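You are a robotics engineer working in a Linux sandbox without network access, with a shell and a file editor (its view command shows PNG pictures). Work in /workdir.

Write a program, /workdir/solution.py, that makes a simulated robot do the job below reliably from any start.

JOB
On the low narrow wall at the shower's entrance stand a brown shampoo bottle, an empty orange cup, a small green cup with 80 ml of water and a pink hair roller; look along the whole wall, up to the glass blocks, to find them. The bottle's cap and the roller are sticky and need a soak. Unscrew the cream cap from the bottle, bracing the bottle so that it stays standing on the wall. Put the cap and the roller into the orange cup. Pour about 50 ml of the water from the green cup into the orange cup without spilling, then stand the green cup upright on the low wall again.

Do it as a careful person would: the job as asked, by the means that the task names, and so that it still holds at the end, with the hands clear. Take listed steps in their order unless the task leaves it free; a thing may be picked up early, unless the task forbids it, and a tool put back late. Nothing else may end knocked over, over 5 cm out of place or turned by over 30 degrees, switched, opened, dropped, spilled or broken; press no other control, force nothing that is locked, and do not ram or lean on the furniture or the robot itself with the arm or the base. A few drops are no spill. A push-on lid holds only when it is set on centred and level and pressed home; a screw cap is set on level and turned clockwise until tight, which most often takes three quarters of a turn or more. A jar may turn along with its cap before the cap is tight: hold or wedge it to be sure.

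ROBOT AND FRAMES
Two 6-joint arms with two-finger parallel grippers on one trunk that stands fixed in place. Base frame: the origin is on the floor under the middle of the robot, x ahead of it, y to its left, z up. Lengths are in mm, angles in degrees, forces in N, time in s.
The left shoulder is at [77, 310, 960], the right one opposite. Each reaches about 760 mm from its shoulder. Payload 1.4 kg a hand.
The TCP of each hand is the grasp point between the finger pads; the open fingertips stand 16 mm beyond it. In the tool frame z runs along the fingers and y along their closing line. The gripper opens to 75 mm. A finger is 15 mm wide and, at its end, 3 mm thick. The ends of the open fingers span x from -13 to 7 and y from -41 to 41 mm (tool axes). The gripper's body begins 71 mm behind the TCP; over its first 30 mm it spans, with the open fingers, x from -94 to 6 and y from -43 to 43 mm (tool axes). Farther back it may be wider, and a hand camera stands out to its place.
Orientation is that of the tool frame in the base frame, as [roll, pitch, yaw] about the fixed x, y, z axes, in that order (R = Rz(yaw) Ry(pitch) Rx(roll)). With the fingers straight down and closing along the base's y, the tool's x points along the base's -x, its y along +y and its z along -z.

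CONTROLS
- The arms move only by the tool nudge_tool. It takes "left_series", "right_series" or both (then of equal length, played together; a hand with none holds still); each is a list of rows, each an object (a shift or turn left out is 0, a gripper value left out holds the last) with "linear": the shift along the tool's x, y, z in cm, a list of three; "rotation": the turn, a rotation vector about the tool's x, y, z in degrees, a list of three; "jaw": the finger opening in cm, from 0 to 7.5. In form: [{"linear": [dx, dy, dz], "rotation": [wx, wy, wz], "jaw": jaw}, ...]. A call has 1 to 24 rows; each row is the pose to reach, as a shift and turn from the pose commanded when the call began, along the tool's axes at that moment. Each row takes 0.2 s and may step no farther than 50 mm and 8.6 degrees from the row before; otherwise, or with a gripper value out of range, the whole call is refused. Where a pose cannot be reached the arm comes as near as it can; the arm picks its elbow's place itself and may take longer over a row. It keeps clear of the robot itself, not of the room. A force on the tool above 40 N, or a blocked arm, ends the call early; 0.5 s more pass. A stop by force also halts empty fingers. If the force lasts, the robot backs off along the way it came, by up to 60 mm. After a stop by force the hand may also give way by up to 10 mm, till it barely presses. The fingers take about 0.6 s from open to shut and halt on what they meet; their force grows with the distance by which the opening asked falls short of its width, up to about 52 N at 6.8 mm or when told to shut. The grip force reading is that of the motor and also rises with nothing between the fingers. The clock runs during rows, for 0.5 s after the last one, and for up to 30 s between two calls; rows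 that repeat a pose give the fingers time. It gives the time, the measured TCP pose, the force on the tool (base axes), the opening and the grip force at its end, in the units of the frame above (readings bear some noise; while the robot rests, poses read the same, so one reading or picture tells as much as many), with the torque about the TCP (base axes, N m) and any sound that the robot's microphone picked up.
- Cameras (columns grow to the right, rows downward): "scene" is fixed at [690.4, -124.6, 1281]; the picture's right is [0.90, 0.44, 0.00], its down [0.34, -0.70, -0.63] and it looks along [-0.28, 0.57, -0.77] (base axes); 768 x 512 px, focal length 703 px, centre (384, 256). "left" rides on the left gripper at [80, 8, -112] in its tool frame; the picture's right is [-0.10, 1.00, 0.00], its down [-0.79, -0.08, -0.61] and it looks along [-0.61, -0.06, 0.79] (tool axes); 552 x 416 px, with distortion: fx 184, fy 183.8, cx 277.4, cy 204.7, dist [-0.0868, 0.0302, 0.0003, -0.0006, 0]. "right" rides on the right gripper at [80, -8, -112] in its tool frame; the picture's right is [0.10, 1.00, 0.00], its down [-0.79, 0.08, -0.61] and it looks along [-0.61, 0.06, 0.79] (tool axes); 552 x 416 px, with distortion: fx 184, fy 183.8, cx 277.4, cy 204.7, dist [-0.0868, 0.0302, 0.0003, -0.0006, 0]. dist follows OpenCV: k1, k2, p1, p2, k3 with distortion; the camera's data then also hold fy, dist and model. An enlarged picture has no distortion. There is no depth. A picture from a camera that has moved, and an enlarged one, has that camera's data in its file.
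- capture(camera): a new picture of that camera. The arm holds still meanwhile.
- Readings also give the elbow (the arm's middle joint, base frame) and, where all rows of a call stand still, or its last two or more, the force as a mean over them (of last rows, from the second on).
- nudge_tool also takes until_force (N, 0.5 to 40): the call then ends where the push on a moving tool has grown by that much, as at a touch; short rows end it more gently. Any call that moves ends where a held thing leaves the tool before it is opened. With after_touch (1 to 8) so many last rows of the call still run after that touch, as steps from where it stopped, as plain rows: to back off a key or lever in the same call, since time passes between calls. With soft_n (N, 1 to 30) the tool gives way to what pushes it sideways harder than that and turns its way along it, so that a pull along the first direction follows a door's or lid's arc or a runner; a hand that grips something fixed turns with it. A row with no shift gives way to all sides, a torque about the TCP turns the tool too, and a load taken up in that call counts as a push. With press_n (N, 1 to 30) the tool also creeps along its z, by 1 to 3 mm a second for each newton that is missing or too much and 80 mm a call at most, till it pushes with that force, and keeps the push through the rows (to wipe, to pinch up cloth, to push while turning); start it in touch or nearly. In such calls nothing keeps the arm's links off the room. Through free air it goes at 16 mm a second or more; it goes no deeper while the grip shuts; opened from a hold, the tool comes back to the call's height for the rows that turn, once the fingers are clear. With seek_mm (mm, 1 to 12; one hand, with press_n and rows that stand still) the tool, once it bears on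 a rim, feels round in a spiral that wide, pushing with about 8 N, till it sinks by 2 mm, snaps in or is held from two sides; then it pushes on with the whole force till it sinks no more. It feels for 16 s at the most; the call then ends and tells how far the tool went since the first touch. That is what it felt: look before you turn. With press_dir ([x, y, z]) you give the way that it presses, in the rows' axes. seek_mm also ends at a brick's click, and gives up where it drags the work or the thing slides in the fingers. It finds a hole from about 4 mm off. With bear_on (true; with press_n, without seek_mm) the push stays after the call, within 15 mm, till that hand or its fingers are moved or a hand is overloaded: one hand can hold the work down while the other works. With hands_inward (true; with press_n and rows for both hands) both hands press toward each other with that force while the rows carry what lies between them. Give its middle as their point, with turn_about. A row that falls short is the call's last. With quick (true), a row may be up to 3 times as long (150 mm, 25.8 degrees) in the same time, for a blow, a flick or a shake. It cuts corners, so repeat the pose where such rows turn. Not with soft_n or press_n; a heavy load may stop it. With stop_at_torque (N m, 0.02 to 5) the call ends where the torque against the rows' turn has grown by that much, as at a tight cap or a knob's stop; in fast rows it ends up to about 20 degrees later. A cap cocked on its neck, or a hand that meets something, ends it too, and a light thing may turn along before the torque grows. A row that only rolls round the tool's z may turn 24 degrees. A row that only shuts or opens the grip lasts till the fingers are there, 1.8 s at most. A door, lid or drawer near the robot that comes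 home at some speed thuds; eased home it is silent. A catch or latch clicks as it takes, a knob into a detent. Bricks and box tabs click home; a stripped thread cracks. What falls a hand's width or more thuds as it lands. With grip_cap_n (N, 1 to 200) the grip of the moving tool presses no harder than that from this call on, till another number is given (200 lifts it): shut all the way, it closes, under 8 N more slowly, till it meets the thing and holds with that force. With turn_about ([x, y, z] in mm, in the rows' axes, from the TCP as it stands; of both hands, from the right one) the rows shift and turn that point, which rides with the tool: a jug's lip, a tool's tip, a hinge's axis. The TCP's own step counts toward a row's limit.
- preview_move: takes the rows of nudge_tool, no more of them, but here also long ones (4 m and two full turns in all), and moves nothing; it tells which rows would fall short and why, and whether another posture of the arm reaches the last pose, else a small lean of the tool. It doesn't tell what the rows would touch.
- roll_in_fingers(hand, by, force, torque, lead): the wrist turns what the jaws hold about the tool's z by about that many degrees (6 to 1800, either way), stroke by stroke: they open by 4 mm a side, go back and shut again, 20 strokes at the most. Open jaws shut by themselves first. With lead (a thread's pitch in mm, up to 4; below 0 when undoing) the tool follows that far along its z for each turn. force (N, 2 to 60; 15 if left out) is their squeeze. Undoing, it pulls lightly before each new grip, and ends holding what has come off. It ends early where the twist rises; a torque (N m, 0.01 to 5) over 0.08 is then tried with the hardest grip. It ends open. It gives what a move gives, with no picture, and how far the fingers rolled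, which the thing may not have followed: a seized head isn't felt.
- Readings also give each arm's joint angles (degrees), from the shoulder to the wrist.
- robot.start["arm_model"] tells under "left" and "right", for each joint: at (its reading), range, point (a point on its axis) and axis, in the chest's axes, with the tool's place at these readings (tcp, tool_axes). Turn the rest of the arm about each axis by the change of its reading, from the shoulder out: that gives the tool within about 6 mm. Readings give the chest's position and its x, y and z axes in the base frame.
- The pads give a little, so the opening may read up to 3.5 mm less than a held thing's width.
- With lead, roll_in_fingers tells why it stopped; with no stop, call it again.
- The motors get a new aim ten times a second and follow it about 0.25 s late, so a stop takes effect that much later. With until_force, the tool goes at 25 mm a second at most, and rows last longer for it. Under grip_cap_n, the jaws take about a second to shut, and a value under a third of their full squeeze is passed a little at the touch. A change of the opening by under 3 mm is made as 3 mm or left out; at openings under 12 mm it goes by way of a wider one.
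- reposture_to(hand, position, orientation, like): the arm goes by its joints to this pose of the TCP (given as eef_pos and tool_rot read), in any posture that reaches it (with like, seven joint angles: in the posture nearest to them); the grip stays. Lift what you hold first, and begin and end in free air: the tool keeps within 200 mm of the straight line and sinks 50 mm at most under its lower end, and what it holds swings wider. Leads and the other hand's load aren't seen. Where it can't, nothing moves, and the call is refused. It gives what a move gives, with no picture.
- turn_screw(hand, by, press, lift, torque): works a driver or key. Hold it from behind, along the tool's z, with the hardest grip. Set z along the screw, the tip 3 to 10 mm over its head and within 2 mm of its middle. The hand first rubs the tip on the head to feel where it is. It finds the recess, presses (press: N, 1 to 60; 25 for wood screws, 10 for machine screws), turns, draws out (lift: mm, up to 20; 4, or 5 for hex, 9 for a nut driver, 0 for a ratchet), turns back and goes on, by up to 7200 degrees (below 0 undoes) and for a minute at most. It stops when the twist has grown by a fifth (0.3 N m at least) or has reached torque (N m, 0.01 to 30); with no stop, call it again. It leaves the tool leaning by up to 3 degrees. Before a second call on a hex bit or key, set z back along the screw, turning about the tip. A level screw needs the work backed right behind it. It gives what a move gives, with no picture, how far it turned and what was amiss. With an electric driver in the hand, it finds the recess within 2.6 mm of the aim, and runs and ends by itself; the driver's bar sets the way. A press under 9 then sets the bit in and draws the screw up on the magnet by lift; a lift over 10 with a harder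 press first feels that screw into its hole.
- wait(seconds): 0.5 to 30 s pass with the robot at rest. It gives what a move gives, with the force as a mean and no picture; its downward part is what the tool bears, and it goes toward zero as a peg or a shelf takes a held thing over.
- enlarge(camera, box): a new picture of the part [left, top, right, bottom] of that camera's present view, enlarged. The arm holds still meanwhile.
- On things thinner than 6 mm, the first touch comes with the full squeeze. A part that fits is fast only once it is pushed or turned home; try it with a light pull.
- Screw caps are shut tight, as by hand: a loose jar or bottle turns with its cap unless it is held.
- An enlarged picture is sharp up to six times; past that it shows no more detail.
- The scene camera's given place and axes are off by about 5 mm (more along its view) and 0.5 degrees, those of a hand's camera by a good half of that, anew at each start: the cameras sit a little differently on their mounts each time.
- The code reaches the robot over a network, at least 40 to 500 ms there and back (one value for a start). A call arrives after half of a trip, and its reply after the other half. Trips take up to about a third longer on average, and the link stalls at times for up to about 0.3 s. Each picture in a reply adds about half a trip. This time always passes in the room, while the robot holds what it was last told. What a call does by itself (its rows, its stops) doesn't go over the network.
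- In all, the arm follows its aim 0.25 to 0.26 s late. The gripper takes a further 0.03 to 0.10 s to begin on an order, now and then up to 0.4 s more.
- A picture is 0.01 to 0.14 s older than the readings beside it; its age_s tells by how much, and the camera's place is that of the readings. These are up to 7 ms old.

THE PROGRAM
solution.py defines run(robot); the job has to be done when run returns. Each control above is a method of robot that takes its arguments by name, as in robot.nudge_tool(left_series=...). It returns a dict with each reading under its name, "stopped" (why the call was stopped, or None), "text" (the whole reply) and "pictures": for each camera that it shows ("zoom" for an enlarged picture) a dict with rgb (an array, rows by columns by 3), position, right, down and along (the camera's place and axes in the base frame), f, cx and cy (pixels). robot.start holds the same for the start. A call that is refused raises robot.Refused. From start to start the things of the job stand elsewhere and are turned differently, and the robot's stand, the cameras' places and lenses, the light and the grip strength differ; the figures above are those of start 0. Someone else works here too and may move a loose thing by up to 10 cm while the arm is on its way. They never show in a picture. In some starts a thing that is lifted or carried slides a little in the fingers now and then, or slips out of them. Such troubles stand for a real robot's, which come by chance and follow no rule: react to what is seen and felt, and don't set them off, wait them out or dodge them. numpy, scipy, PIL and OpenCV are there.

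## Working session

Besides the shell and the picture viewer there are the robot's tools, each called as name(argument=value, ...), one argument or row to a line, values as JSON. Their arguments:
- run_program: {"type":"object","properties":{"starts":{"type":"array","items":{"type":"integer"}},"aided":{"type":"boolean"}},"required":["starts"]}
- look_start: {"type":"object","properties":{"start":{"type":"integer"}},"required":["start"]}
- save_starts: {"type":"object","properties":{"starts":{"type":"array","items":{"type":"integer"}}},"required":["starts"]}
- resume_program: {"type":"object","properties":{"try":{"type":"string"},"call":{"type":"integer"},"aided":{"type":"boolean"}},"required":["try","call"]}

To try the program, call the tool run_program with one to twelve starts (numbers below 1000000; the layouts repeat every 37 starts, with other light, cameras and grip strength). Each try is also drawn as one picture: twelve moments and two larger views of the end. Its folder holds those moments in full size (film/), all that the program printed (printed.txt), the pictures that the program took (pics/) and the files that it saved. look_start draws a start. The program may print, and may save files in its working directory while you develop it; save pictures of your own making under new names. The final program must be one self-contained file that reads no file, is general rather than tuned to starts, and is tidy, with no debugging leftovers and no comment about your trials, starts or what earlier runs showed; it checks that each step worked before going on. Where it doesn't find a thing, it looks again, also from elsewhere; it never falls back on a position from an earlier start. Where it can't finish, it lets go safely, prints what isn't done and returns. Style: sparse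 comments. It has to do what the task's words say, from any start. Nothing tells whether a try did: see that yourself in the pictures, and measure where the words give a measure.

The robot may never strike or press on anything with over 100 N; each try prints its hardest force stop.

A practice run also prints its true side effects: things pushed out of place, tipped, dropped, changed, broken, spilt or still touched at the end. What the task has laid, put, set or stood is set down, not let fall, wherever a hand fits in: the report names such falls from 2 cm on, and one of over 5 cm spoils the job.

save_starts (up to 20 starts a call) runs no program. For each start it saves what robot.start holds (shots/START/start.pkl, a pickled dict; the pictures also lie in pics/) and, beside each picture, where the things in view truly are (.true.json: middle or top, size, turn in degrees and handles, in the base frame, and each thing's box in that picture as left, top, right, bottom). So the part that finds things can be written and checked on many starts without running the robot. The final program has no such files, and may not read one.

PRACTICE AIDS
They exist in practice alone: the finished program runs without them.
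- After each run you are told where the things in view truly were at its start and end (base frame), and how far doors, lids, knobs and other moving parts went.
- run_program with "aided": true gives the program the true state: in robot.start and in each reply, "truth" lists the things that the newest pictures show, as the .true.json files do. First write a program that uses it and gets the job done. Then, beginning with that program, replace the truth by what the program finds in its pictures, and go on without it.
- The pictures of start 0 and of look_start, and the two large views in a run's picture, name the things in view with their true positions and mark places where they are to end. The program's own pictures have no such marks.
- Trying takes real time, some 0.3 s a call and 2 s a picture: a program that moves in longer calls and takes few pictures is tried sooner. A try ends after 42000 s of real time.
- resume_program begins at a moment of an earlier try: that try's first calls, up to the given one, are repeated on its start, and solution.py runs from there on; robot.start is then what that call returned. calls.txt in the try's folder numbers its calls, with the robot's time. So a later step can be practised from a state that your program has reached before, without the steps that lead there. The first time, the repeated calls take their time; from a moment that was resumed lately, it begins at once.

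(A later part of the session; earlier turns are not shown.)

```bash
cd /workdir/dev; cat fit.py kin.py room.py
```

```text
Match = collections.namedtuple("Match", "share hits total")


def fit(view, things, leeway, others=(), camera=None, reaches=(8, 5, 3, 2, 2)):
    """Move the things, and the camera if its covariance is given, till the outlines lie on the edges.

    leeway holds for each thing how far it may shift (mm) and turn (degrees).
    Returns for each thing how much of its outline matches, and the camera's remaining covariance.
    """
    size = 6 * len(things) + 6
    prior = np.diag(np.r_[np.full(6, 1e8), 1 / np.maximum(np.ravel(leeway), 1e-4) ** 2])
    if camera is not None:
        prior[:6, :6] = np.linalg.inv(camera)
    moved = np.zeros(size)
    for reach in reaches:
        H, g, matches = prior.copy(), -prior @ moved, []
        for i, thing in enumerate(things):
            hits = total = 0
            scale = view.f / np.linalg.norm(thing.p + 40 * UP - view.p)
            for colour, X, normals in view.outline(thing, [*things, *others]):
                offset, found = view.edges(colour, X, normals, max(reach, reach * scale))
                d = (X - view.p) @ view.R
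                slope = np.c_[normals, -(normals * d[:, :2]).sum(1) / d[:, 2]] * view.f / d[:, 2:] @ view.R.T
                J = np.zeros((len(X), size))
                J[:, :6] = -np.c_[slope, np.radians(np.cross(X - view.p, slope))]
                J[:, 6 * i + 6:6 * i + 12] = np.c_[slope, np.radians(np.cross(X - thing.p, slope))]
                noise = 0.35 + 0.3 * scale
                w = found / (1 + (offset / (noise * reach / 1.5)) ** 2) / noise ** 2 / 3
                H += J.T @ (J * w[:, None])
                g += J.T @ (w * offset)
                hits, total = hits + int(np.sum(found & (np.abs(offset) < 2 * noise))), total + len(X)
            matches.append(Match(hits / max(total, 1), hits, total))
        step = np.linalg.solve(H, g)
        moved += step
        for body, change in zip([view, *things], step.reshape(-1, 6)):
            body.p, body.R = body.p + change[:3], turn(change[3:]) @ body.R
    return matches, np.linalg.inv(H)[:6, :6]


def sound(match):
    return match.share > 0.55 and match.hits >= 18


def standing(thing, shift):
    return [shift, shift, 0, 0, 0, 3 * shift * (thing.name == "bottle")]


def resemblance(view, name, spots):
    """How much the picture looks like that thing standing at each of the spots."""
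    colour, narrow, wide, height = SIZES[name]
    side = unit(np.cross(UP, spots - view.p))[:, None]
    rise = np.array([0.05, 0.25, 0.5, 0.85, 0.93])[:, None] * height * UP
    like = view.likeness(colour)
    seen = lambda across: sample(like, view.project(spots[:, None] + rise + across * side))
    inside = sum(seen(k * narrow) for k in (-0.85, -0.4, 0.4, 0.85)) / 4
    if name == "bottle":
        inside[:, 1:3] = inside[:, [0, 3]]
    score = (inside - 0.4 * (seen(wide + 7) + seen(-wide - 7))).mean(1)
    if name == "bottle":
        score += 0.2 * sample(view.likeness("cream"), view.project(spots + 178 * UP)) * (inside.mean(1) > 0.1)
    return score


def find(view, model, spots, others=()):
    """The best match for a thing among the spots, or None."""
    score = resemblance(view, model.name, spots)
    best, best_share = None, 0
    for _ in range(4):
        k = score.argmax()
        if score[k] < 0.12 or best_share > 0.8:
            break
        score[np.linalg.norm(spots - spots[k], axis=1) < 25] = 0
        for yaw in range(-60, 91, 30) if model.name == "bottle" else [0]:
            thing = model.copy()
            thing.p, thing.R = spots[k].copy(), turn(yaw * UP) @ thing.R
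            (match,), _ = fit(view, [thing], [standing(thing, 20)], others, reaches=(12, 8, 5, 3, 2, 2))
            if sound(match) and match.share > best_share:
                best, best_share = thing, match.share
    return best


def room_bearing(view):
    """The bearing of the room's walls; the view's camera is levelled by them."""
    given = view.R

    def support(guess):
        view.R = given
        return np.trace(view.align(turn(guess * UP), (2, 1, 0.5)))

    guess = max(range(0, 90, 5), key=support)
    view.R = given
    view.align(turn(guess * UP), (2, 1, 0.6, 0.4, 0.3))
    swing = turn_of(view.R @ given.T)[2]
    view.R = turn(-swing * UP) @ view.R
    return guess - swing


def find_wall(view, R, near, span, step):
    """Score and middle of the wall's top, two dark tiles in a white frame, with its long side along R's x."""
    u, v = (np.arange(-a - b, a + b + 0.1, step) for a, b in zip(span, (260, 42)))
    X = (near + grid(u, v, [0]) @ R.T).reshape(len(u), len(v), 3)
    shade = np.log(sample(view.rgb, view.project(X)).min(-1) + 10)
    seen, k = view.shows(X), round(2 / step)
    index = lambda mm, half: round((mm + half) / step)
    score = 0
    for axis, edges in ((0, ((-249, -1), (53, 1), (59, -1), (235, 1))), (1, ((-33, -1), (33, 1)))):
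        rise = np.clip(np.roll(shade, -k, axis) - np.roll(shade, k, axis), -1, 1)
        rise = np.tanh(4 * rise) * np.roll(seen, -k, axis) * np.roll(seen, k, axis)
        template = np.zeros((index(260, 260) + 1, index(42, 42) + 1), np.float32)
        for at, sign in edges:
            if axis == 0:
                template[index(at, 260), index(-28, 42):index(28, 42)] = 2 * sign
            else:
                template[index(-245, 260):index(230, 260), index(at, 42)] = sign
        score = score + cv2.matchTemplate(rise.astype(np.float32), template, cv2.TM_CCORR) * step / 1400
    score = cv2.GaussianBlur(score, (0, 0), 1 / step)
    i, j = np.unravel_index(score.argmax(), score.shape)
    return score[i, j], near + R @ [i * step - span[0], j * step - span[1], 0]


def post_contrast(view, R, middle):
    """How plainly the white edges of the glass wall rise from the end of the wall that R's x points to."""
    contrast = 0
    for v in (-38, 38):
        foot = middle + R @ [247, v, 0]
        across = np.arange(-14, 15)[:, None, None] * unit(np.cross(UP, foot - view.p))
        X = foot + across + np.arange(20, 300, 5)[:, None] * UP
        shade = np.log(sample(view.rgb, view.project(X)).min(-1) + 10)
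        rise = (np.tanh(3 * (shade[4:] - shade[:-4])) * view.shows(X)[4:] * view.shows(X)[:-4]).mean(1)
        contrast += np.ptp(rise) / 4
    return contrast
def hand_solids(opening):
    """Convex pieces of the hand in its tool frame."""
    block = lambda x, y, z: grid(x, y, z)
    solids = [block((-94, 6.5), (-43, 43), (-86, -62)), block((-94, -72), (-12, 12), (-107, -86)),
              lathe((-192, 29), (-86, 29)) + [-44.5, 0, 0]]
    for side in (1, -1):
        for profile in ([(6.5, 16, 3), (-6.5, 16, 3), (6.5, -10, 7), (-29, -10, 7)],
                        [(6.5, -10, 7), (-29, -10, 7), (6.5, -50, 22), (-68, -50, 22)],
                        [(6.5, -50, 22), (-58, -40, 18), (-94, -52, 22), (-94, -70, 22), (6.5, -70, 22)]):
            solids.append(np.array([(x, side * (opening / 2 + k * thick), z)
                                    for x, z, thick in profile for k in (0, 1)]))
    return solids


def finger_outlines(opening):
    """The fingers as the hand's camera sees them; a level is (z, far x, inner y, outer y)."""
    levels = (16, -6.5, 0.03, 1.82), (-12, -31, 0.48, 6.95), (-40, -58, 1.5, 18.7)
    return [("dark", np.array([(x, side * (opening / 2 + y), z) for z, far, *ys in pair for x in (6.5, far) for y in ys]))
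            for side in (1, -1) for pair in itertools.pairwise(levels)]


@functools.lru_cache
def hand_points(opening):
    """Points strewn over the hand's surface, with its camera."""
    points = []
    for solid in hand_solids(opening) + [grid((68, 100), (-19, 19), (-134, -101)), grid((-15, 70), (-12, 12), (-124, -114))]:
        hull = ConvexHull(solid)
        for corners in solid[hull.simplices]:
            n = int(np.linalg.norm(corners - np.roll(corners, 1, 0), axis=1).max() / 8) + 1
            points += [np.array([i, j, n - i - j]) @ corners / n for i in range(n + 1) for j in range(n + 1 - i)]
    points = np.array(points)
    cell = np.where(points[:, 2:] > -30, 5, 13)
    order = np.argsort(-np.linalg.norm(points - [-25, 0, -60], axis=1))
    return points[order][np.unique(np.c_[np.floor(points / cell), cell][order], axis=0, return_index=True)[1]]


class Chain:
    """Closed-form kinematics. The angles are heading, shoulder, elbow, wrist pitch, wrist swing and roll."""

    def __init__(self, model, chest):
        at, point = model["at"], np.array(model["point"]) + chest
        axes = np.array(model["tool_axes"])
        self.base = np.r_[point[0, :2], point[1, 2]]
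        self.lead = np.linalg.norm(point[1] - self.base)
        self.upper = np.linalg.norm(point[3] - point[1])
        fore = point[4] - point[3]
        self.fore = np.linalg.norm(fore)
        self.crook = at[1] + at[3] - np.degrees(np.arccos(fore[2] / self.fore))
        swing_axis = np.array(model["axis"][5])
        wrist = point[5] + swing_axis * ((point[4] - point[5]) @ swing_axis)
        self.wrist = np.linalg.norm(wrist - point[4])
        self.tool = axes @ (np.array(model["tcp"]) + chest - wrist) * [1, 0, 1]
        span = np.array(model["range"])
        self.low = np.r_[-110, span[1, 0], self.crook + 12, span[4, 0], span[5, 0] - 90, span[6, 0]]
        self.high = np.r_[110, span[1, 1], span[3, 1], span[4, 1], span[5, 1] - 90, span[6, 1]]

    @staticmethod
    def plane(heading):
        ahead = np.stack([np.cos(heading), np.sin(heading), 0 * heading], -1)
        return ahead, np.cross(UP, ahead), lambda a: ahead * np.sin(a)[..., None] + UP * np.cos(a)[..., None]

    def forward(self, q):
        """Tool position and axes, and the joints' places and axes."""
        heading, shoulder, elbow, pitch, swing, roll = np.moveaxis(np.radians(q), -1, 0)
        ahead, left, along = self.plane(heading)
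        S = self.base + self.lead * ahead
        E = S + self.upper * along(shoulder)
        K = E + self.fore * along(shoulder + elbow - np.radians(self.crook))
        d, n = along(shoulder + elbow + pitch), along(shoulder + elbow + pitch + np.pi / 2)
        W = K + self.wrist * d
        z = d * np.cos(swing)[..., None] + left * np.sin(swing)[..., None]
        x = n * np.cos(roll)[..., None] + np.cross(z, n) * np.sin(roll)[..., None]
        R = np.stack([x, np.cross(z, x), z], -1)
        places = np.stack([self.base + 0 * S, S, E, K, W, W], -2)
        return W + R @ self.tool, R, places, np.stack([UP + 0 * S, left, left, left, n, z], -2)

    def inverse(self, p, R):
        W = p - R @ self.tool - self.base
        heading = np.arctan2(W[..., 1], W[..., 0])
        ahead, left, along = self.plane(heading)
        x, z = R[..., 0], R[..., 2]
        dot = lambda a, b: (a * b).sum(-1)
        swing = np.arcsin(np.clip(dot(z, left), -1, 1))
        tilt = np.pi + np.arctan2(-dot(z, ahead), -z[..., 2])
        n = along(tilt + np.pi / 2)
        roll = np.arctan2(dot(x, np.cross(z, n)), dot(x, n))
        K = W - self.wrist * along(tilt) - self.lead * ahead
        cosine = (dot(K, K) - self.upper ** 2 - self.fore ** 2) / (2 * self.upper * self.fore)
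        bend = np.arccos(np.clip(cosine, -1, 1))
        shoulder = np.arctan2(dot(K, ahead), K[..., 2]) - np.arctan2(
            self.fore * np.sin(bend), self.upper + self.fore * np.cos(bend))
        elbow = bend + np.radians(self.crook)
        return np.degrees(np.stack([heading, shoulder, elbow, tilt - shoulder - elbow, swing, roll], -1))

    def leeway(self, q):
        """By how many degrees the angles keep inside their ranges."""
        return np.minimum(q - self.low, self.high - q).min(-1)

    def torques(self, q, load):
        """What gravity asks of each joint (N m) with that load (kg) in the fingers."""
        p, R, places, axes = self.forward(q)
        E, K, W = (places[..., i, :] for i in (2, 3, 4))
        masses = ((p, load, 6), (p + R @ [-40, 0, -115], 1.0, 6), (W, 0.4, 4), (K, 0.5, 3), ((E + K) / 2, 0.5, 3),
                  (E, 1.2, 2))
        levers = np.cross(axes, UP)
        return sum(9.81e-3 * mass * ((X[..., None, :] - places) * levers).sum(-1) * (np.arange(6) < joints)
                   for X, mass, joints in masses)

    def links(self, q):
        """Centres and radii of balls that fill the arm's links."""
        _, _, places, axes = self.forward(q)
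        S, E, K, W = (places[..., i, :] for i in (1, 2, 3, 4))
        back = axes[..., 4, :]
        knee = E - 60 * np.cross(axes[..., 1, :], unit(K - E))
        balls = [(S + k * (E - S), 30) for k in np.linspace(0.2, 0.9, 8)] + [(E, 40), (knee, 40)]
        balls += [(knee + k * (K - knee), 32) for k in np.linspace(0.15, 0.85, 6)]
        balls += [(K, 42), (K - 40 * back, 32), ((K + W) / 2 - 45 * back, 32), (W - 45 * back, 35)]
        return np.stack([b[0] for b in balls], -2), np.array([b[1] for b in balls], float)


def aim(heading, pitch, roll=0.0):
    """Tool axes with the fingers pointing toward heading, pitch degrees below level, the camera underneath."""
    angles = np.stack(np.broadcast_arrays(heading, 90.0 + np.asarray(pitch), roll), -1)
    return Rotation.from_euler("ZYZ", angles.reshape(-1, 3), degrees=True).as_matrix().reshape(
        angles.shape[:-1] + (3, 3))




def surface(thing):
    """Points over the outside of a thing."""
    rings = [points.reshape(-1, 32, 3)[:, ::2] for _, points in thing.solids()]
    return np.vstack([np.linspace(a, b, int(np.linalg.norm(b[0] - a[0]) / 12) + 2).reshape(-1, 3)
                      for ring in rings for a, b in itertools.pairwise(ring)])


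WALL_HEIGHT = 440.0
WALL_END = 245.0
STANDING = ("orange", "green", "roller", "bottle")

# Boxes in the wall's frame: x along it toward the glass blocks, z up from its top.
FURNITURE = {"wall": ((-255, -40, -500), (WALL_END, 40, 0)), "glass": ((WALL_END, -42, -500), (2000, 42, 2000)),
             "washer": ((-1200, -1200, -500), (-360, -310, 415)), "vanity": ((-1200, 560, -500), (2000, 1200, 430))}


class Room:
    """The low wall, the things that stand on it, and the scene camera that watches them."""

    def __init__(self, robot):
        self.robot, self.arms = robot, []
        self.things, self.sighted = {}, {}
        self.level = np.eye(3)
        self.origin = self.R = self.eye = self.box = None

    def spot(self, u, v=0.0, z=0.0):
        return self.origin + np.stack(np.broadcast_arrays(u, v, z), -1) @ self.R.T

    def local(self, X):
        return (X - self.origin) @ self.R

    def distance(self, X, spare):
        """Distance to what stands in the room; spare names what may come nearer, and by how much."""
        Y = self.local(X)
        gaps = [box_distance(Y, *box) + spare.get(name, 0) for name, box in FURNITURE.items()]
        gaps += [thing.distance(X) + spare.get(name, 0) for name, thing in self.things.items()]
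        return functools.reduce(np.minimum, gaps)

    def mask(self, view, arms):
        for arm in arms:
            centres, radii = arm.cloud(arm.q)
            view.cover(centres, radii + 9 + arm.vagueness())
        if self.R is not None and self.local(view.p)[0] > WALL_END:
            view.paint(view.free, self.spot(*grid([WALL_END], [-42, 42], np.arange(0, 1000, 50)).T), 0, 2)

    def scene(self, box=None):
        reply = self.robot.enlarge(camera="scene", box=box) if box else self.robot.capture(camera="scene")
        view = View(reply["pictures"]["zoom" if box else "scene"])
        view.R = self.level @ view.R
        self.mask(view, self.arms)
        return view

    def frame(self, points):
        """The part of the scene camera's picture that holds the points."""
        q = self.eye.project(points)
        size = np.array(self.eye.free.shape[::-1])
        half = size * max(np.ptp(q, axis=0) / size) / 2 + 4
        middle = (q.min(0) + q.max(0)) / 2
        return np.r_[np.maximum(middle - half, 0), np.minimum(middle + half, size)].astype(int).tolist()

    def locate_wall(self):
        self.level = np.eye(3)
        view = self.eye = self.scene()
        given = view.R
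        heading = room_bearing(view)
        self.level = view.R @ given.T
        spots = grid(np.arange(180, 820, 6), np.arange(-500, 700, 6), [WALL_HEIGHT])
        found = [thing for thing in (find(view, Thing(name, UP), spots) for name in STANDING[:3]) if thing]
        for thing in found:
            for _, points in thing.solids():
                view.paint(view.free, points, 0, 2)
        best = 0.6
        for thing, quarter in itertools.product(found, range(4)):
            R = turn((heading + 90 * quarter) * UP)
            score, middle = find_wall(view, R, thing.p, (240, 40), 1)
            if score > 0.25 and score + post_contrast(view, R, middle) > best:
                best, self.origin, self.R = score + post_contrast(view, R, middle), middle, R
        if self.R is not None:
            self.box = self.frame(self.spot(*grid((-270, 260), (-60, 60), (0, 195)).T))
        return self.R is not None

    def search(self, view, name):
        """Look for a thing all along the wall."""
        spots = self.spot(*grid(np.arange(-248, 232, 4), np.arange(-32, 33, 4)).T)
        known = self.things.get(name)
        thing = find(view, known or Thing(name, UP), spots, [t for t in self.things.values() if t is not known])
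        if thing and known and thing.R[:, 0] @ known.R[:, 0] < 0:
            thing = thing.moved(thing.p, 180)
        return thing if thing and abs(self.local(thing.p)[1]) < 42 else None

    def survey(self, names):
        """Check the things' places with the scene camera; returns those that are seen, and those that have moved."""
        view, seen, moved = self.scene(self.box), set(), set()
        for name in names:
            known = self.things.get(name)
            thing = known and known.copy()
            if thing:
                (match,), _ = fit(view, [thing], [standing(thing, 4)], self.things.values(), reaches=(4, 3, 2, 2))
            if not (thing and sound(match)):
                thing = self.search(view, name)
            if not thing:
                continue
            seen.add(name)
            if known and min(np.linalg.norm(thing.p - p) for p in (known.p, self.sighted.get(name, known.p))) < 4:
                self.sighted.setdefault(name, thing.p)
            else:
                self.things[name], self.sighted[name] = thing, thing.p
                moved.add(name)
        return seen, moved
```

```bash
cd /workdir/dev; cat arm.py
```

```text
WHOLE_PICTURE = [0, 0, 552, 416]
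TABLE = ((-75, -422, 797), (160, 422, 857))
FRICTION = np.array([0.2, 0.7, 0.3, 0.3, 0.3, 0.25])

# What sets an arm off its readings: joint offsets, sag per N m, the shoulder's shift and its tilt.
FLAWS = np.r_[np.zeros(6), 0, 0.04, 0.04, 0.48, 1.3, 0, np.zeros(3), 0, -0.97, 0]
SPREAD = np.r_[2.4, 0.9, 0.9, 2.5, 1.3, 1.4, 0, 0.05, 0.05, 0.1, 0.5, 0, 12, 7, 3, 0.25, 0.3, 0]
DRIFT = np.r_[0, 0, 0, 0.12, 0.12, 0.12, np.zeros(6), 0.6, 0.6, 0.6, np.zeros(3)]
USUAL_TORQUES = np.array([0, 11, 3, 0.5, 0, 0])


def difference(pose, other):
    return np.r_[pose[0] - other[0], turn_of(pose[1] @ other[1].T)]


def chained(stops):
    return np.vstack([np.linspace(a, b, int(np.abs(b - a).max() / 1.5) + 2) for a, b in itertools.pairwise(stops)])


def explore(start, goal, free, low, high):
    """A path of angles, found by growing random trees from both ends till they meet; or None."""
    chance, trees = np.random.default_rng(0), ([[start]], [[goal]])
    for trial in range(250):
        target = np.clip(start + chance.random() * (goal - start) + chance.normal(size=6) * 35, low, high)
        branches = []
        for tree in trees[::1 if trial % 2 else -1]:
            branch = min(tree, key=lambda stops: np.abs(stops[-1] - target).sum())
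            path = chained([branch[-1], target])
            steps = np.argmin(np.r_[free(path), False])
            target = path[max(steps - 1, 0)]
            branches.append(branch + [target])
            if steps > 2:
                tree.append(branches[-1])
        if steps == len(path):
            first, second = branches[::1 if trial % 2 else -1]
            stops = list(chained(first + second[-2::-1])[:-1]) + [goal]
            for _ in range(40):
                i, j = sorted(chance.integers(len(stops), size=2))
                cut = chained([stops[i], stops[j]])
                if j > i + 2 and free(cut).all():
                    stops[i:j + 1] = cut
            return np.array(stops)
    return None


class Arm:
    """An arm that learns from its camera where it truly is. q are its angles as read; poses are true ones."""

    def __init__(self, robot, room, side):
        self.robot, self.room, self.side = robot, room, side
        self.chain = Chain(robot.start["arm_model"][side], np.array(robot.start["chest position"]))
        self.flaws, self.doubt = FLAWS.copy(), np.diag(SPREAD ** 2)
        self.mount, self.droop, self.slack = np.zeros(3), np.zeros(6), 0.0
        self.held, self.held_match, self.load, self.mount_match = None, None, 0.0, 0.6
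        self.read(robot.start)
        self.order = self.chain.forward(self.q)[:2]
        room.arms.append(self)

    def read(self, reply):
        R = Rotation.from_euler("xyz", reply[self.side + "_tool_rot"], degrees=True).as_matrix()
        self.q = self.chain.inverse(np.array(reply[self.side + "_eef_pos"]), R)
        self.opening = reply[self.side + "_opening"]
        self.force = np.array(reply[self.side + "_contact_force"])
        return reply

    def bend(self, q, flaws):
        return flaws[:6] + flaws[6:12] * (self.chain.torques(q, self.load) - USUAL_TORQUES) - self.slack * np.eye(6)[0]

    def place(self, q=None, flaws=None):
        q, flaws = self.q if q is None else q, self.flaws if flaws is None else flaws
        p, R = self.chain.forward(q + self.bend(q, flaws))[:2]
        tilt = turn(flaws[15:])
        return (p - self.chain.base) @ tilt.T + self.chain.base + flaws[12:15], tilt @ R

    def solve(self, p, R):
        tilt = turn(self.flaws[15:])
        q = self.chain.inverse((p - self.chain.base - self.flaws[12:15]) @ tilt + self.chain.base, tilt.T @ R)
        return q - self.bend(q - self.bend(q, self.flaws), self.flaws)

    def slopes(self, pose_of):
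        pose = pose_of(self.flaws)
        return np.column_stack([difference(pose_of(self.flaws + step), pose) * 100 for step in np.eye(len(FLAWS)) / 100])

    def vagueness(self):
        """How far the hand may be from where it is thought to be (mm)."""
        A = self.slopes(lambda flaws: self.place(flaws=flaws))[:3]
        return np.sqrt(np.trace(A @ self.doubt @ A.T))

    def learn(self, pose_of, seen, noise):
        before = self.flaws
        for _ in range(3):
            A = self.slopes(pose_of)
            gain = self.doubt @ A.T @ np.linalg.inv(A @ self.doubt @ A.T + noise)
            self.flaws = before + gain @ (difference(seen, pose_of(self.flaws)) + A @ (self.flaws - before))
        self.doubt = self.doubt - gain @ A @ self.doubt

    def picture(self, box=WHOLE_PICTURE):
        """The hand camera's view, placed in the tool frame."""
        view = View(self.robot.enlarge(camera=self.side, box=box)["pictures"]["zoom"])
        p, R = self.chain.forward(self.q)[:2]
        view.p, view.R = (view.p - p) @ R + self.mount, R.T @ view.R
        return view

    def calibrate(self):
        """Find how the camera sits on its mount from where the open fingertips show."""
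        view = self.picture([180, 130, 375, 277])
        view.paint(view.free, grid((-94, 6.5), (-70, 70), (-90, -37)), 0)
        fingers = Thing("fingers", np.zeros(3), parts=finger_outlines(self.opening))
        (match,), _ = fit(view, [fingers], [[4, 4, 4, 0, 0, 0]], reaches=(8, 6, 4, 3, 2, 2))
        if match.share > self.mount_match:
            self.mount, self.mount_match = self.mount - fingers.p, match.share

    def check_held(self, view):
        """See how the held thing lies in the fingers, and mask it."""
        thing = self.held.copy()
        (self.held_match,), _ = fit(view, [thing], [[8, 2, 8, 3, 8, 3]], reaches=(10, 6, 4, 3, 2, 2))
        if sound(self.held_match):
            self.held = thing
        for _, solid in self.held.solids():
            view.paint(view.free, solid, 0, 5)

    def look(self):
        """Correct the arm's model and the things' places by a picture; returns it and the things' matches."""
        view, room = self.picture(), self.room
        for solid in hand_solids(self.opening):
            view.paint(view.free, solid, 0, 5)
        if self.held:
            self.check_held(view)
        offset, axes = view.p, view.R

        def camera(flaws):
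            p, R = self.place(flaws=flaws)
            return p + R @ offset, R @ axes

        def settle_view():
            view.p, view.R = camera(self.flaws)
            A = self.slopes(camera)
            return A @ self.doubt @ A.T

        self.doubt = self.doubt + np.diag(DRIFT ** 2)
        spread = settle_view()
        room.mask(view, [arm for arm in room.arms if arm is not self])
        lines = view.align(room.R, (4, 2, 1, 0.6, 0.4) if np.trace(spread[3:, 3:]) > 1 else (1, 0.6, 0.4))
        noise = np.eye(6) * 1e6
        noise[3:, 3:] = np.linalg.inv(lines + 0.1 * np.eye(3)) + 0.02 * np.eye(3)
        self.learn(camera, (view.p, view.R), noise)
        spread = settle_view()

        things = [thing.copy() for thing in room.things.values()]
        reach = np.sqrt(np.trace(spread[:3, :3]))
        if reach > 4:
            shifts = grid(*[np.linspace(-2.2 * reach, 2.2 * reach, 13)] * 3)
            score = sum(resemblance(view, thing.name, thing.p - shifts) for thing in things)
            view.p = view.p + shifts[np.argmax(score - 0.01 * (shifts ** 2).sum(1) / reach ** 2)]
        for reaches in (12, 8, 5, 3, 2), (3, 2, 2):
            if things:
                matches, noise = fit(view, things, [standing(thing, 2) for thing in things], room.things.values(),
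                                     4 * spread, reaches)
                things = [thing for thing, match in zip(things, matches) if sound(match)]
        if things:
            self.learn(camera, (view.p, view.R), noise)
        settle_view()
        matches = {}
        for name, known in room.things.items():
            thing = known.copy()
            (matches[name],), _ = fit(view, [thing], [standing(thing, 2)], room.things.values(), reaches=(5, 3, 2, 2))
            if sound(matches[name]) and matches[name].hits > 30:
                room.things[name] = thing
        return view, matches

    def cloud(self, q, opening=None, thin=1):
        """Centres and radii of balls that make up the hand, what it holds, and the links."""
        points = hand_points(5 * round((self.opening if opening is None else opening) / 5))[::thin]
        if self.held:
            points = np.vstack([points, surface(self.held)[::thin]])
        p, R = self.place(q)
        centres, radii = self.chain.links(q + self.bend(q, self.flaws))
        centres = (centres - self.chain.base) @ turn(self.flaws[15:]).T + self.chain.base + self.flaws[12:15]
        hand = points @ np.swapaxes(R, -1, -2) + p[..., None, :]
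        return np.concatenate([hand, centres], -2), np.r_[np.zeros(len(points)), radii]

    def ease(self, q):
        """By how much the angles keep off the joints' ends (degrees) and the robot's own table (about as many)."""
        centres, radii = self.chain.links(q)
        p, R = self.chain.forward(q)[:2]
        hand = hand_points(75)[::12] @ np.swapaxes(R, -1, -2) + p[..., None, :]
        table = np.minimum((box_distance(centres, *TABLE) - radii).min(-1), box_distance(hand, *TABLE).min(-1) - 8)
        return np.minimum(self.chain.leeway(q), (table - 12) / 3)

    def clearance(self, q, opening=None, thin=1, **spare):
        X, radii = self.cloud(q, opening, thin)
        gaps = self.room.distance(X, spare)
        for arm in self.room.arms:
            if arm is not self and arm.side not in spare:
                gaps = np.minimum(gaps, arm.distance(X, radii))
        return (gaps - radii).min(-1)

    def distance(self, X, reach):
        centres, radii = self.cloud(self.q)
        links = radii > 0
        hand = cKDTree(centres[~links]).query(X, distance_upper_bound=50 + reach.max())[0] - 3
        return np.minimum(hand, cKDTree(centres[links]).query(X, distance_upper_bound=150)[0] - 42)

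    def nudge(self, rows, **options):
        reply = self.robot.nudge_tool(**{self.side + "_series": rows}, **options)
        for arm in self.room.arms:
            arm.read(reply)
        return reply

    def send(self, goals, **options):
        """One call through the goals, with the orders leading each joint by what its friction takes."""
        gap = self.chain.inverse(*self.order) - self.q
        lead = np.clip(gap - self.droop, -FRICTION, FRICTION)
        self.droop, orders = gap - lead, []
        for step, goal in zip(np.diff(np.vstack([self.q, goals]), axis=0), goals):
            lead = np.clip(lead + 10 * step, -FRICTION, FRICTION)
            self.slack = np.clip(self.slack + step[0], -0.15, 0.15)
            orders.append(goal + lead + self.droop)
        (p0, R0), (places, turns) = self.order, self.chain.forward(np.array(orders))[:2]
        rows = [{"linear": ((p - p0) @ R0 / 10).tolist(), "rotation": turn_of(R0.T @ R).tolist()}
                for p, R in zip(places, turns)]
        reply = self.nudge(rows, **options)
        self.order = places[-1], turns[-1]
        if reply["stopped"]:
            self.order, self.droop = self.chain.forward(self.q)[:2], np.zeros(6)
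            raise Trouble(f"the {self.side} arm was stopped: {reply['stopped']}")

    def follow(self, path, pace):
        """Run along a path of angles, by at most pace mm a row, starting and ending softly."""
        p, R = self.chain.forward(path)[:2]
        turns = np.linalg.norm(turn_of(R[1:] @ R[:-1].transpose(0, 2, 1)), axis=1)
        run = np.r_[0, np.cumsum(np.maximum(np.linalg.norm(np.diff(p, axis=0), axis=1), 5 * turns) / pace + 1e-6)]
        calls = int(run[-1] / 14) + 1
        t = np.linspace(0, 1, int(1.5 * run[-1] / calls) + 4)[1:]
        for k in range(calls):
            at = (k + t * t * (3 - 2 * t)) * run[-1] / calls
            self.send(np.column_stack([np.interp(at, run, angles) for angles in path.T]))

    def straight(self, start, end, long_way=False):
        """Angles along the straight way between two poses."""
        twist = difference(end, start)
        if long_way:
            twist[3:] *= 1 - 360 / max(np.linalg.norm(twist[3:]), 1)
        t = np.linspace(0, 1, int(max(np.linalg.norm(twist[:3]), 3 * np.linalg.norm(twist[3:])) / 10) + 3)[:, None]
        return self.solve(start[0] + t * twist[:3],
                          Rotation.from_rotvec(t * twist[3:], degrees=True).as_matrix() @ start[1])

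    def sweep(self, places, turns, pace):
        self.follow(np.vstack([self.q, self.solve(places, turns)[1:]]), pace)

    def upright_at(self, foot, R):
        """The tool pose near R that has the held thing upright, with its foot there."""
        R = turn(np.degrees(np.cross(R @ self.held.R[:, 2], UP))) @ R
        return foot - R @ self.held.p, R

    def line(self, p, R, pace=10, within=None):
        """Go straight to a pose, and correct what is left till it is within so many mm."""
        self.follow(self.straight(self.place(), (p, R)), pace)
        for _ in range(4 if within else 0):
            miss = difference((p, R), self.place())
            if np.linalg.norm(miss[:3]) < within and np.linalg.norm(miss[3:]) < within:
                break
            self.send(np.tile(self.solve(p, R), (2, 1)))

    def ways(self, goal):
        """Plain paths to the goal: direct, or up, across and down. What the hand holds stays upright."""
        start, end = self.place(), self.place(goal)
        for inward, rise in itertools.product((0, 25, 50), (None, 0, 20, 45, 80, 130)):
            stops = [] if rise is None else [
                (np.r_[p[:2], max(start[0][2], end[0][2]) + rise] + inward * self.room.R[:, 1], R) for p, R in (start, end)]
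            legs = list(itertools.pairwise([start, *stops, end]))
            if not self.held:
                yield chained([self.q, *(self.solve(*stop) for stop in stops), goal])
            for long_way in (False, True) if self.held else ():
                yield np.vstack([self.straight(a, b, long_way and i == len(legs) // 2) for i, (a, b) in enumerate(legs)])

    def route(self, goal):
        ends = np.array([self.q, goal])
        near, eased = self.clearance(ends, thin=2), min(1, self.ease(ends).min() - 1)

        def free(path, margin):
            apart = np.abs(path[:, None] - ends).max(-1)
            good = self.ease(path) > eased
            if good.any():
                wanted = np.minimum(margin, (near - 3 + 0.6 * apart[good]).min(1))
                good[good] = self.clearance(path[good], thin=2) > wanted
            return good

        for margin in np.array([18, 8]) + self.vagueness():
            for path in self.ways(goal):
                if np.abs(np.diff(path, axis=0)).max() < 15 and all(free(path[k::4], margin).all() for k in (2, 0)):
                    return path
            path = None if self.held else explore(self.q, goal, lambda q: free(q, margin), self.chain.low, self.chain.high)
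            if path is not None:
                return path
        return None

    def travel(self, goal, pace=28):
        path = self.route(goal)
        if path is None:
            raise Trouble(f"no clear way for the {self.side} arm")
        if not self.held:
            self.droop = np.zeros(6)
        self.follow(path, pace)
        self.doubt = self.doubt + np.diag(DRIFT ** 2) * min(4, np.abs(path[-1] - path[0]).sum() / 40)

    def jaw(self, opening, force=200):
        self.nudge([{"jaw": opening / 10}] * 3, grip_cap_n=force)
        return self.opening
```

```bash
cd /workdir/dev; cat plan.py job.py e7.py spy.py mock.py
```

```text
HEADINGS = np.arange(0.0, 360, 10)
CAP_GRIP = 181.0
HOVER = 6.0

# Ways to hold the bottle, the firmest first: pitch, height, and how far the grasp point stays short of its axis.
STANCES = ((10, 95, 14), (10, 110, 20), (15, 95, 20), (20, 80, 20), (15, 110, 22), (20, 95, 24), (15, 122, 27),
           (20, 110, 27), (20, 120, 28), (22, 126, 30))

# Height of the grasp point, open and shut width of the fingers, their force, the mass, and the pitches that suit.
Grip = collections.namedtuple("Grip", "height opening width force mass pitches")
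GRIPS = {"orange": Grip(78, 75, 67, 12, 0.05, (50, 60, 40, 30, 70, 80, 90, 110, 130)),
         "bottle": Grip(180, 52, 31, 45, 0.28, (90, 80, 100, 70, 110, 60, 120, 50, 130)),
         "green": Grip(46, 75, 60, 20, 0.1, (90, 80, 100, 70, 110, 60, 120, 50, 40, 30)),
         "roller": Grip(62, 58, 37, 15, 0.02, (90, 82, 98, 74, 106))}


def rate(arm, stages, opening, **spare):
    """Marks for sets of tool poses (p, R), all of which the hand has to take; below 0 they won't do."""
    angles = [arm.solve(np.broadcast_to(p, R.shape[:-1]), R) for p, R in stages]
    marks = np.min([arm.ease(q) for q in angles], 0) - 3
    ease, gap = marks.copy(), np.full(marks.shape, 18.0)
    for q in angles:
        good = marks > 0
        if good.any():
            gap[good] = np.minimum(gap[good], arm.clearance(q[good], opening, **spare) - 3)
            marks[good] = np.minimum(gap[good], 2 * ease[good])
    return np.where(marks > 0, marks + 0.1 * np.minimum(ease, 20), -1)


def rate_grasps(arm, thing, headings, pitch, **spare):
    grip, R = GRIPS[thing.name], aim(headings, pitch)
    p = thing.p + grip.height * UP
    with among(arm.room, thing), supposing(arm, held=None):
        return rate(arm, [(p - back * R[..., 2], R) for back in (0, 25, 55)] + [(p + 25 * UP, R)], grip.opening,
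                    **{thing.name: 14}, **spare)


def among(room, thing):
    return supposing(room, things={**room.things, thing.name: thing})


def without(room, name):
    return supposing(room, things={key: thing for key, thing in room.things.items() if key != name})


def holding(arm, thing, heading, pitch):
    """Suppose that the thing is in the hand, taken with that heading and pitch."""
    grip = GRIPS[thing.name]
    return supposing(arm, held=thing.into(thing.p + grip.height * UP, aim(heading, pitch)), opening=grip.width)


def gap_between(thing, other):
    return other.distance(surface(thing)).min()


def slide_poses(start, shift, yaw, turn_at):
    """Tool poses that shift a thing and turn it about the upright on the given part of the way."""
    t = np.linspace(0, 1, int(max(np.linalg.norm(shift) / 12, abs(yaw) / 5)) + 3)
    turned = ramp(t, *turn_at) * yaw
    return start[0] + t[:, None] * shift, Rotation.from_rotvec(turned[:, None] * UP, degrees=True).as_matrix() @ start[1]


def plan_slide(arm, thing, goal, yaws):
    """Mark, heading, pitch, yaw and timing for shifting a thing just over the wall, turned by one of the yaws."""
    grip, choices, away = GRIPS[thing.name], [], {other.side: 0 for other in arm.room.arms}
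    for pitch in grip.pitches:
        first = rate_grasps(arm, thing, HEADINGS, pitch, **away)
        for yaw in yaws if first.max() > 0 else ():
            headings = HEADINGS[first > 0]
            marks = np.minimum(first[first > 0], rate_grasps(arm, thing.moved(goal, yaw), headings + yaw, pitch, **away))
            choices += [(mark - abs(pitch - 90) / 20 - abs(yaw) / 40, heading, pitch, yaw)
                        for mark, heading in zip(marks, headings) if mark > 0]
    for mark, heading, pitch, yaw in sorted(choices, reverse=True)[:25]:
        start = thing.p + (grip.height + HOVER) * UP, aim(heading, pitch)
        for turn_at in (0, 1), (0.5, 1), (0, 0.5), (0.3, 0.7):
            path = arm.solve(*slide_poses(start, goal - thing.p, yaw, turn_at))
            with without(arm.room, thing.name), holding(arm, thing, heading, pitch):
                if arm.ease(path).min() > 2 and arm.clearance(path, wall=10, **away).min() > 3:
                    return mark, heading, pitch, yaw, turn_at
    return None


def plan_carry(arm, thing, goal):
    """Mark, heading and pitch for taking a round thing, and the heading for setting it down at the goal."""
    choices, away = [], {other.side: 0 for other in arm.room.arms}
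    for pitch in GRIPS[thing.name].pitches:
        first, last = (rate_grasps(arm, t, HEADINGS, pitch, **away) for t in (thing, thing.moved(goal)))
        marks = np.minimum(first[:, None], last)
        marks = np.where(marks > 0, marks - np.abs(wrap(HEADINGS[:, None] - HEADINGS)) / 25 - abs(pitch - 90) / 40, -99)
        i, j = np.unravel_index(marks.argmax(), marks.shape)
        choices.append((marks[i, j], HEADINGS[i], pitch, HEADINGS[j]))
    return max(choices) if max(choices)[0] > -99 else None


def plan_stroke(turner, bottle):
    """Sweep, pitch and first heading of a wide counter-clockwise turn that the hand can give the cap."""
    p, choices = bottle.p + CAP_GRIP * UP, []
    for pitch in 90, 100, 110, 80:
        R = aim(HEADINGS, pitch)
        marks = rate(turner, [(p - back * R[..., 2], R) for back in (0, 30)], 42, bottle=14)
        runs = np.minimum.accumulate([np.roll(marks, -n) for n in range(13)])
        worth = np.where(runs > 5, np.arange(13)[:, None] + runs / 2, 0) - abs(pitch - 90) / 8
        steps, first = np.unravel_index(worth.argmax(), worth.shape)
        choices.append((worth.max(), 10 * steps, pitch, HEADINGS[first]))
    return max(choices)[1:]


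def brace_pose(bottle, heading, pitch, height, short):
    p = bottle.p + np.multiply.outer(height, UP) - aim(heading, 0)[..., 2] * np.asarray(short)[..., None]
    return p, aim(heading, pitch)


def plan_brace(holder, turner, bottle, headings):
    """Mark and stance for holding the bottle by its flat sides while the other hand turns the cap."""
    choices = np.array([(heading, *stance) for stance in STANCES for heading in headings])
    p, R = brace_pose(bottle, *choices.T)
    with without(holder.room, "bottle"):
        marks = rate(holder, [(p - back * R[..., 2], R) for back in (0, 30, 60)], 62, **{turner.side: 0})
    marks = np.where(marks > 0, np.minimum(marks, 10) - np.arange(len(marks)) // len(headings) / 2, -99)
    for k in np.argsort(-marks)[:5]:
        placed = bottle.moved(bottle.p, wrap(choices[k, 0] - bearing(bottle.R[:, 0]), 180))
        with supposing(holder, q=holder.solve(p[k], R[k]), opening=40), among(holder.room, placed):
            sweep = plan_stroke(turner, placed)[0] if marks[k] > -99 else 0
        if sweep >= 60:
            return marks[k] + sweep / 20, tuple(choices[k])
    return None


class Moved(Trouble):
    """Something is no longer where the plan had it."""


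class Job:
    def __init__(self, robot):
        self.robot, self.room = robot, Room(robot)
        self.arms = self.left, self.right = [Arm(robot, self.room, side) for side in ("left", "right")]

    def other(self, arm):
        return self.right if arm is self.left else self.left

    def go_to_best(self, arm, goals, marks):
        for k in np.argsort(-marks)[:6]:
            if arm.route(goals[k]) is not None:
                return arm.travel(goals[k])
        raise Trouble(f"no clear way for the {arm.side} arm")

    def park(self, arm):
        """Take an arm away from the wall and out of the scene camera's sight of it."""
        outward = 1 if arm is self.left else -1
        headings, reach, height, pitch, roll = grid(
            outward * np.arange(-50, 41, 15), (170, 220, 270), (880, 950, 1020), (90, 60), (-60, 0, 60)).T
        p = np.c_[arm.chain.base[:2] + reach[:, None] * aim(headings, 0)[:, :2, 2], height]
        goals = arm.solve(p, aim(headings, pitch, roll))
        goals = goals[(arm.ease(goals) > 4) & (self.room.local(p)[:, 0] < WALL_END - 60)]
        X, radii = arm.cloud(goals, thin=6)
        wall = self.room.spot(*grid(np.arange(-250, 250, 30), [0], (0, 100, 190)).T)
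        sight = cKDTree(np.linspace(wall, self.room.eye.p, 30).reshape(-1, 3)).query(X)[0] - radii
        work = box_distance(self.room.local(X), (-330, -110, 0), (WALL_END, 110, 420)) - radii
        marks = (3 * np.minimum(arm.clearance(goals, thin=4), 60) + np.minimum(sight.min(1), 60)
                 + np.minimum(work.min(1), 80) - np.abs(goals - arm.q).sum(1) / 20)
        self.go_to_best(arm, goals, marks)

    def view_from_above(self, arm, u, unlike=()):
        """Bring the hand's camera over that part of the wall, in a posture unlike the given ones."""
        target = self.room.spot(u, 0, 60)
        along, across, height, heading, pitch, roll = grid(
            (-60, 0, 60), (0, 50), (250, 290), (-40, -20, 0, 20, 40), (50, 70, 90), (-50, 0, 50)).T
        R = aim(bearing(target - arm.chain.base) + heading, pitch, roll)
        p = self.room.spot(u + along, across, height)
        goals = arm.solve(p, R)
        sight = unit(target - p - R @ [80, 0, -112])[:, None] @ R @ [-0.2, 0, 0.98]
        good = (arm.ease(goals) > 6) & (sight[:, 0] > 0.85)
        goals, sight = goals[good], sight[good, 0]
        marks = np.minimum(arm.clearance(goals, thin=4) - 2 * arm.vagueness(), 30) + 100 * sight
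        for q in unlike:
            marks += np.minimum(np.abs(goals - q).sum(1), 150) / 8
        self.go_to_best(arm, goals, marks)

    def get_bearings(self, arm):
        """Let an arm find out how it sits, by looking at the things from a few postures."""
        places = sorted((self.room.local(thing.p)[0] for thing in self.room.things.values()),
                        key=lambda u: np.linalg.norm(self.room.spot(u) - arm.chain.base))
        postures = []
        for u in np.resize(np.minimum(places[:2], 60), 4):
            self.view_from_above(arm, u, postures)
            postures.append(arm.q)
            arm.calibrate()
            matches = arm.look()[1]
            if len(postures) > 1 and sum(map(sound, matches.values())) > 1:
                return
        raise Trouble(f"the {arm.side} hand's camera does not make out the things")

    def watch(self):
        seen, moved = self.room.survey(list(self.room.things))
        if moved:
            raise Moved(f"moved: {', '.join(moved)}")
        return seen

    def stand_off(self, arm, p, R):
        """Angles for waiting over a pose, if may be with the whole hand above the tallest thing."""
        goals = arm.solve(p + np.arange(0, 200, 15)[:, None] * UP, np.tile(R, (14, 1, 1)))
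        goals = goals[:max(1, np.argmin(np.r_[arm.ease(goals) > 1, False]))]
        lowest = self.room.local(arm.cloud(goals, thin=4)[0])[..., 2].min(1)
        return goals[np.argmax(np.minimum(lowest, 205) + 3 * np.minimum(arm.clearance(goals, thin=2), 25))]

    def reach(self, arm, name, offset, R, opening):
        """Bring the open fingers round a thing, with their grasp point at that offset from its foot."""
        planned = self.room.things[name].p
        goal = lambda back: self.room.things[name].p + offset - back * R[:, 2]
        arm.jaw(opening)
        arm.travel(self.stand_off(arm, goal(55), R))
        self.watch()
        arm.look()
        arm.travel(arm.solve(goal(55), R), pace=18)
        self.watch()
        for back in 55, 25, 0:
            arm.line(goal(back), R, within=1.5 if back else 1)
            view, matches = arm.look()
            if np.linalg.norm(self.room.things[name].p - planned) > 9 or (
                    not sound(matches[name]) and matches[name].total > 40 and name not in self.watch()):
                raise Moved(f"the {name} is not where it was")
        arm.line(goal(0), R, within=1)

    def pick(self, arm, name, heading, pitch):
        grip = GRIPS[name]
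        self.reach(arm, name, grip.height * UP, aim(heading, pitch), grip.opening)
        if abs(arm.jaw(0, grip.force) - grip.width + 1) > 5:
            raise Trouble(f"the fingers did not close on the {name} as they should")
        arm.held, arm.load = self.room.things.pop(name).into(*arm.place()), grip.mass
        arm.held.p[1] = 0
        self.room.sighted.pop(name, None)

    def let_go(self, arm, opening):
        arm.jaw(opening)
        arm.held, arm.load, arm.droop = None, 0.0, np.zeros(6)

    def withdraw(self, arm, back=55):
        p, R = arm.place()
        arm.line(p - back * R[:, 2], R)

    def set_down(self, arm, foot, R):
        """Stand the held thing on the wall from just above, and draw the hand back."""
        for _ in range(2):
            arm.look()
            arm.line(*arm.upright_at(foot + HOVER * UP, R), pace=6, within=1.5)
        arm.line(*arm.upright_at(foot - 1.5 * UP, R), pace=3)
        thing = arm.held.out_of(*arm.place())
        self.room.things[thing.name] = Thing(thing.name, np.r_[thing.p[:2], WALL_HEIGHT],
                                             turn(bearing(thing.R[:, 0]) * UP), thing.parts)
        self.let_go(arm, GRIPS[thing.name].opening)
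        self.withdraw(arm)
        matches = arm.look()[1]
        if thing.name not in self.room.survey([thing.name])[0] and not sound(matches[thing.name]):
            raise Moved(f"the {thing.name} does not show where it was set down")

    def slide(self, arm, goal, plan):
        """Shift the bottle along the wall, its foot barely off it."""
        _, heading, pitch, yaw, turn_at = plan
        self.pick(arm, "bottle", heading, pitch)
        p, R = arm.place()
        arm.line(p + HOVER * UP, R, pace=3, within=1.5)
        arm.look()
        shift = (goal - arm.held.out_of(*arm.place()).p) * [1, 1, 0]
        arm.sweep(*slide_poses(arm.place(), shift, yaw, turn_at), pace=10)
        self.set_down(arm, goal, aim(heading + yaw, pitch))

    def brace(self, holder, stance):
        bottle = self.room.things["bottle"]
        p, R = brace_pose(bottle, *stance)
        self.reach(holder, "bottle", p - bottle.p, R, 62)
        if not 32 < holder.jaw(0, 30) < 47:
            raise Trouble("the fingers did not close on the bottle's flat sides")

    def start(self):
        if not self.room.locate_wall():
            raise Trouble("the wall is not in sight")
        self.room.survey(STANDING)
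        for arm in self.right, self.left:
            arm.calibrate()
            arm.look()
            self.park(arm)
        self.room.things, self.room.sighted = {}, {}
        self.room.survey(STANDING)
        for arm in self.right, self.left:
            self.get_bearings(arm)
            if arm is self.right:
                self.park(arm)
@spied
def run(robot):
    job=Job(robot); job.start(); room=job.room; L,Rr=job.left,job.right
    b=room.things['bottle']; u=room.local(b.p)[0]; goal=room.spot(min(u,room.local(room.things['green'].p)[0]+85))
    bb=b.moved(goal); mark,stance=plan_brace(Rr,L,bb,bearing(bb.p-Rr.chain.base)+np.arange(-30,31,10)); print(mark,stance)
    yaw=wrap(stance[0]-bearing(b.R[:,0]),180)
    plan=plan_slide(L,b,goal,[yaw,yaw-180*np.sign(yaw)]); print(plan)
    job.slide(L,goal,plan); print(robot.T('bottle'),room.things['bottle'].p,bearing(room.things['bottle'].R[:,0]))
    job.park(L)
    job.brace(Rr,stance); print(robot.T('bottle'))
    Rr.look()
    sweep,pitch,h0=plan_stroke(L,room.things['bottle']); print(sweep,pitch,h0)
    job.reach(L,'bottle',CAP_GRIP*UP,aim(h0,pitch),44)
    p=L.place()[0]; rise=0
    for k in range(9):
        L.jaw(0,40); a=L.place(); print(robot.T('bottle'),robot.T('cap'))
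        hs=h0+np.linspace(0,sweep,13)
        L.sweep(p+np.linspace(rise,rise+3,13)[:,None]*UP,aim(hs,pitch),pace=20); room.scene(room.box)
        print('  stroke',k,difference(L.place(),a),L.force,robot.log[-2][2]['left_ft_torque'],robot.log[-2][2]['right_ft_torque'],robot.T('bottle'),robot.T('cap'))
        L.line(p+(rise+9)*UP,aim(hs[-1],pitch),pace=3); room.scene(room.box)
        print('  pull',L.place()[0]-p,L.force,robot.T('bottle'),robot.T('cap'))
        if robot.truth[NM['cap']]['centre'][2]-robot.truth[NM['bottle']]['centre'][2]>94+9: break
        L.line(p+(rise+1)*UP,aim(hs[-1],pitch),pace=3); L.jaw(42); L.droop=np.zeros(6); rise+=0.8
        L.sweep(p+np.full((13,1),rise)*UP,aim(hs[::-1],pitch),pace=25); L.line(p+rise*UP,aim(h0,pitch),within=1.2)
    L.line(p+60*UP,L.place()[1]); robot.enlarge(camera='scene',box=room.frame(room.things['bottle'].p+grid((-50,50),(-50,50),(120,260))))
    L.look(); Rr.look()


import pickle, time, traceback, sys
np.set_printoptions(precision=1, suppress=True, linewidth=200)
NM={'green':'dosing cup','roller':'heated roller','orange':'rinsing cup','bottle':'shampoo bottle','cap':'shampoo bottle cap'}
class Spy:
    def __init__(s,robot):
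        s.r=robot; s.start=robot.start; s.Refused=robot.Refused; s.log=[]; s.truth={}; s.note(robot.start); s.t=0
    def note(s,o):
        for t in o.get('truth',[]) or []: s.truth[t['name']]=t
        if 't' in o: s.t=o['t']
    def __getattr__(s,name):
        def call(**kw):
            o=getattr(s.r,name)(**kw); s.note(o)
            e=dict(o)
            if e.get('pictures'): e['pictures']={k:{**p,'rgb':cv2.imencode('.png',p['rgb'])[1]} for k,p in e['pictures'].items()}
            s.log.append((name,kw,e))
            if o.get('stopped') or 'short' in o.get('text','') and name!='preview_move' or 'sound' in o.get('text','') or 'heard' in o.get('text',''): print('  !!',len(s.log),name,o.get('stopped'),[l for l in o['text'].split('\n') if 'short' in l or 'sound' in l or 'heard' in l])
            return o
        return call
    def T(s,k):
        t=s.truth.get(NM[k]); return t and f"{k}{[int(x) for x in t['centre']]} y{t['yaw']:.0f} t{t['tilt']}"+''.join(f' {a}={b}' for a,b in t.items() if a not in('name','centre','size','yaw','tilt','foot_top_z'))
    def save(s): pickle.dump((s.start,s.log),open('log.pkl','wb'))
def trace(cls,name,show):
    f=getattr(cls,name)
    def g(self,*a,**k):
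        t=time.process_time(); o=f(self,*a,**k); print(f'[{len(SPY.log)} {SPY.t:.0f}s cpu{time.process_time()-t:.1f}] {getattr(self,"side","")[:1]} {name}',show(self,o,*a,**k)); return o
    setattr(cls,name,g)
def _look(self,o):
    return (f'held {self.held_match.share:.2f}/{self.held_match.hits} {self.held.p} {self.held.R[:,2]*57.3} ' if self.held else '')+' '.join(f'{k[0]}{m.share:.2f}/{m.hits}' for k,m in o[1].items())+f' vague {self.vagueness():.1f}'
_l=Arm.look
def look(self):
    a=self.place(); b={k:t.p for k,t in self.room.things.items()}; o=_l(self)
    print(f'[{len(SPY.log)} {SPY.t:.0f}s] {self.side[0]} look',_look(self,o),'jump',difference(self.place(),a),'things',' '.join(f'{np.linalg.norm(t.p-b[k]):.1f}' for k,t in self.room.things.items())); return o
Arm.look=look
trace(Arm,'calibrate',lambda s,o:(s.mount,round(s.mount_match,2)))
trace(Arm,'travel',lambda s,o,goal,**k:f'q {goal.round()} err {np.round(s.q-goal,2).tolist()}')
trace(Arm,'line',lambda s,o,p,R,**k:f'{p} miss {difference(s.place(),(p,R))} F {s.force}')
trace(Arm,'jaw',lambda s,o,*a:f'{a} {o}')
trace(Room,'survey',lambda s,o,names:f'unseen {set(names)-o[0] or ""} moved {o[1] or ""}')
def spied(body):
    def run(robot):
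        global SPY
        SPY=Spy(robot)
        try: body(SPY)
        except Exception: traceback.print_exc(file=sys.stdout)
        finally: SPY.save()
    return run
from v0 import loadshot
import time,sys,pickle
for f in ['geo','vis','fit','kin','room','arm','plan']: exec(compile(open(f+'.py').read(),f+'.py','exec'))
np.set_printoptions(precision=1, suppress=True, linewidth=200)
NM={'green':'dosing cup','roller':'heated roller','orange':'rinsing cup','bottle':'shampoo bottle'}
class Rob: pass
def world(i,seed=None):
    s,T=loadshot(i); r=Rob(); r.start=s; room=Room(r); L=T['shower ledge']
    room.origin=np.array(L['top'],float); room.R=turn([0,0,L['yaw']+90])
    room.things={k:Thing(k,T[n]['centre'][:2]+[440],turn([0,0,T[n]['yaw']])) for k,n in NM.items()}
    left,right=Arm(r,room,'left'),Arm(r,room,'right')
    left.q=np.array([30,10,100,60,0,0.]); right.q=np.array([-30,10,100,60,0,0.])
    if seed is not None:
        g=np.random.default_rng(seed+i)
        for a in (left,right): a.flaws=a.flaws+SPREAD*g.normal(size=len(SPREAD))
    return room,left,right
```

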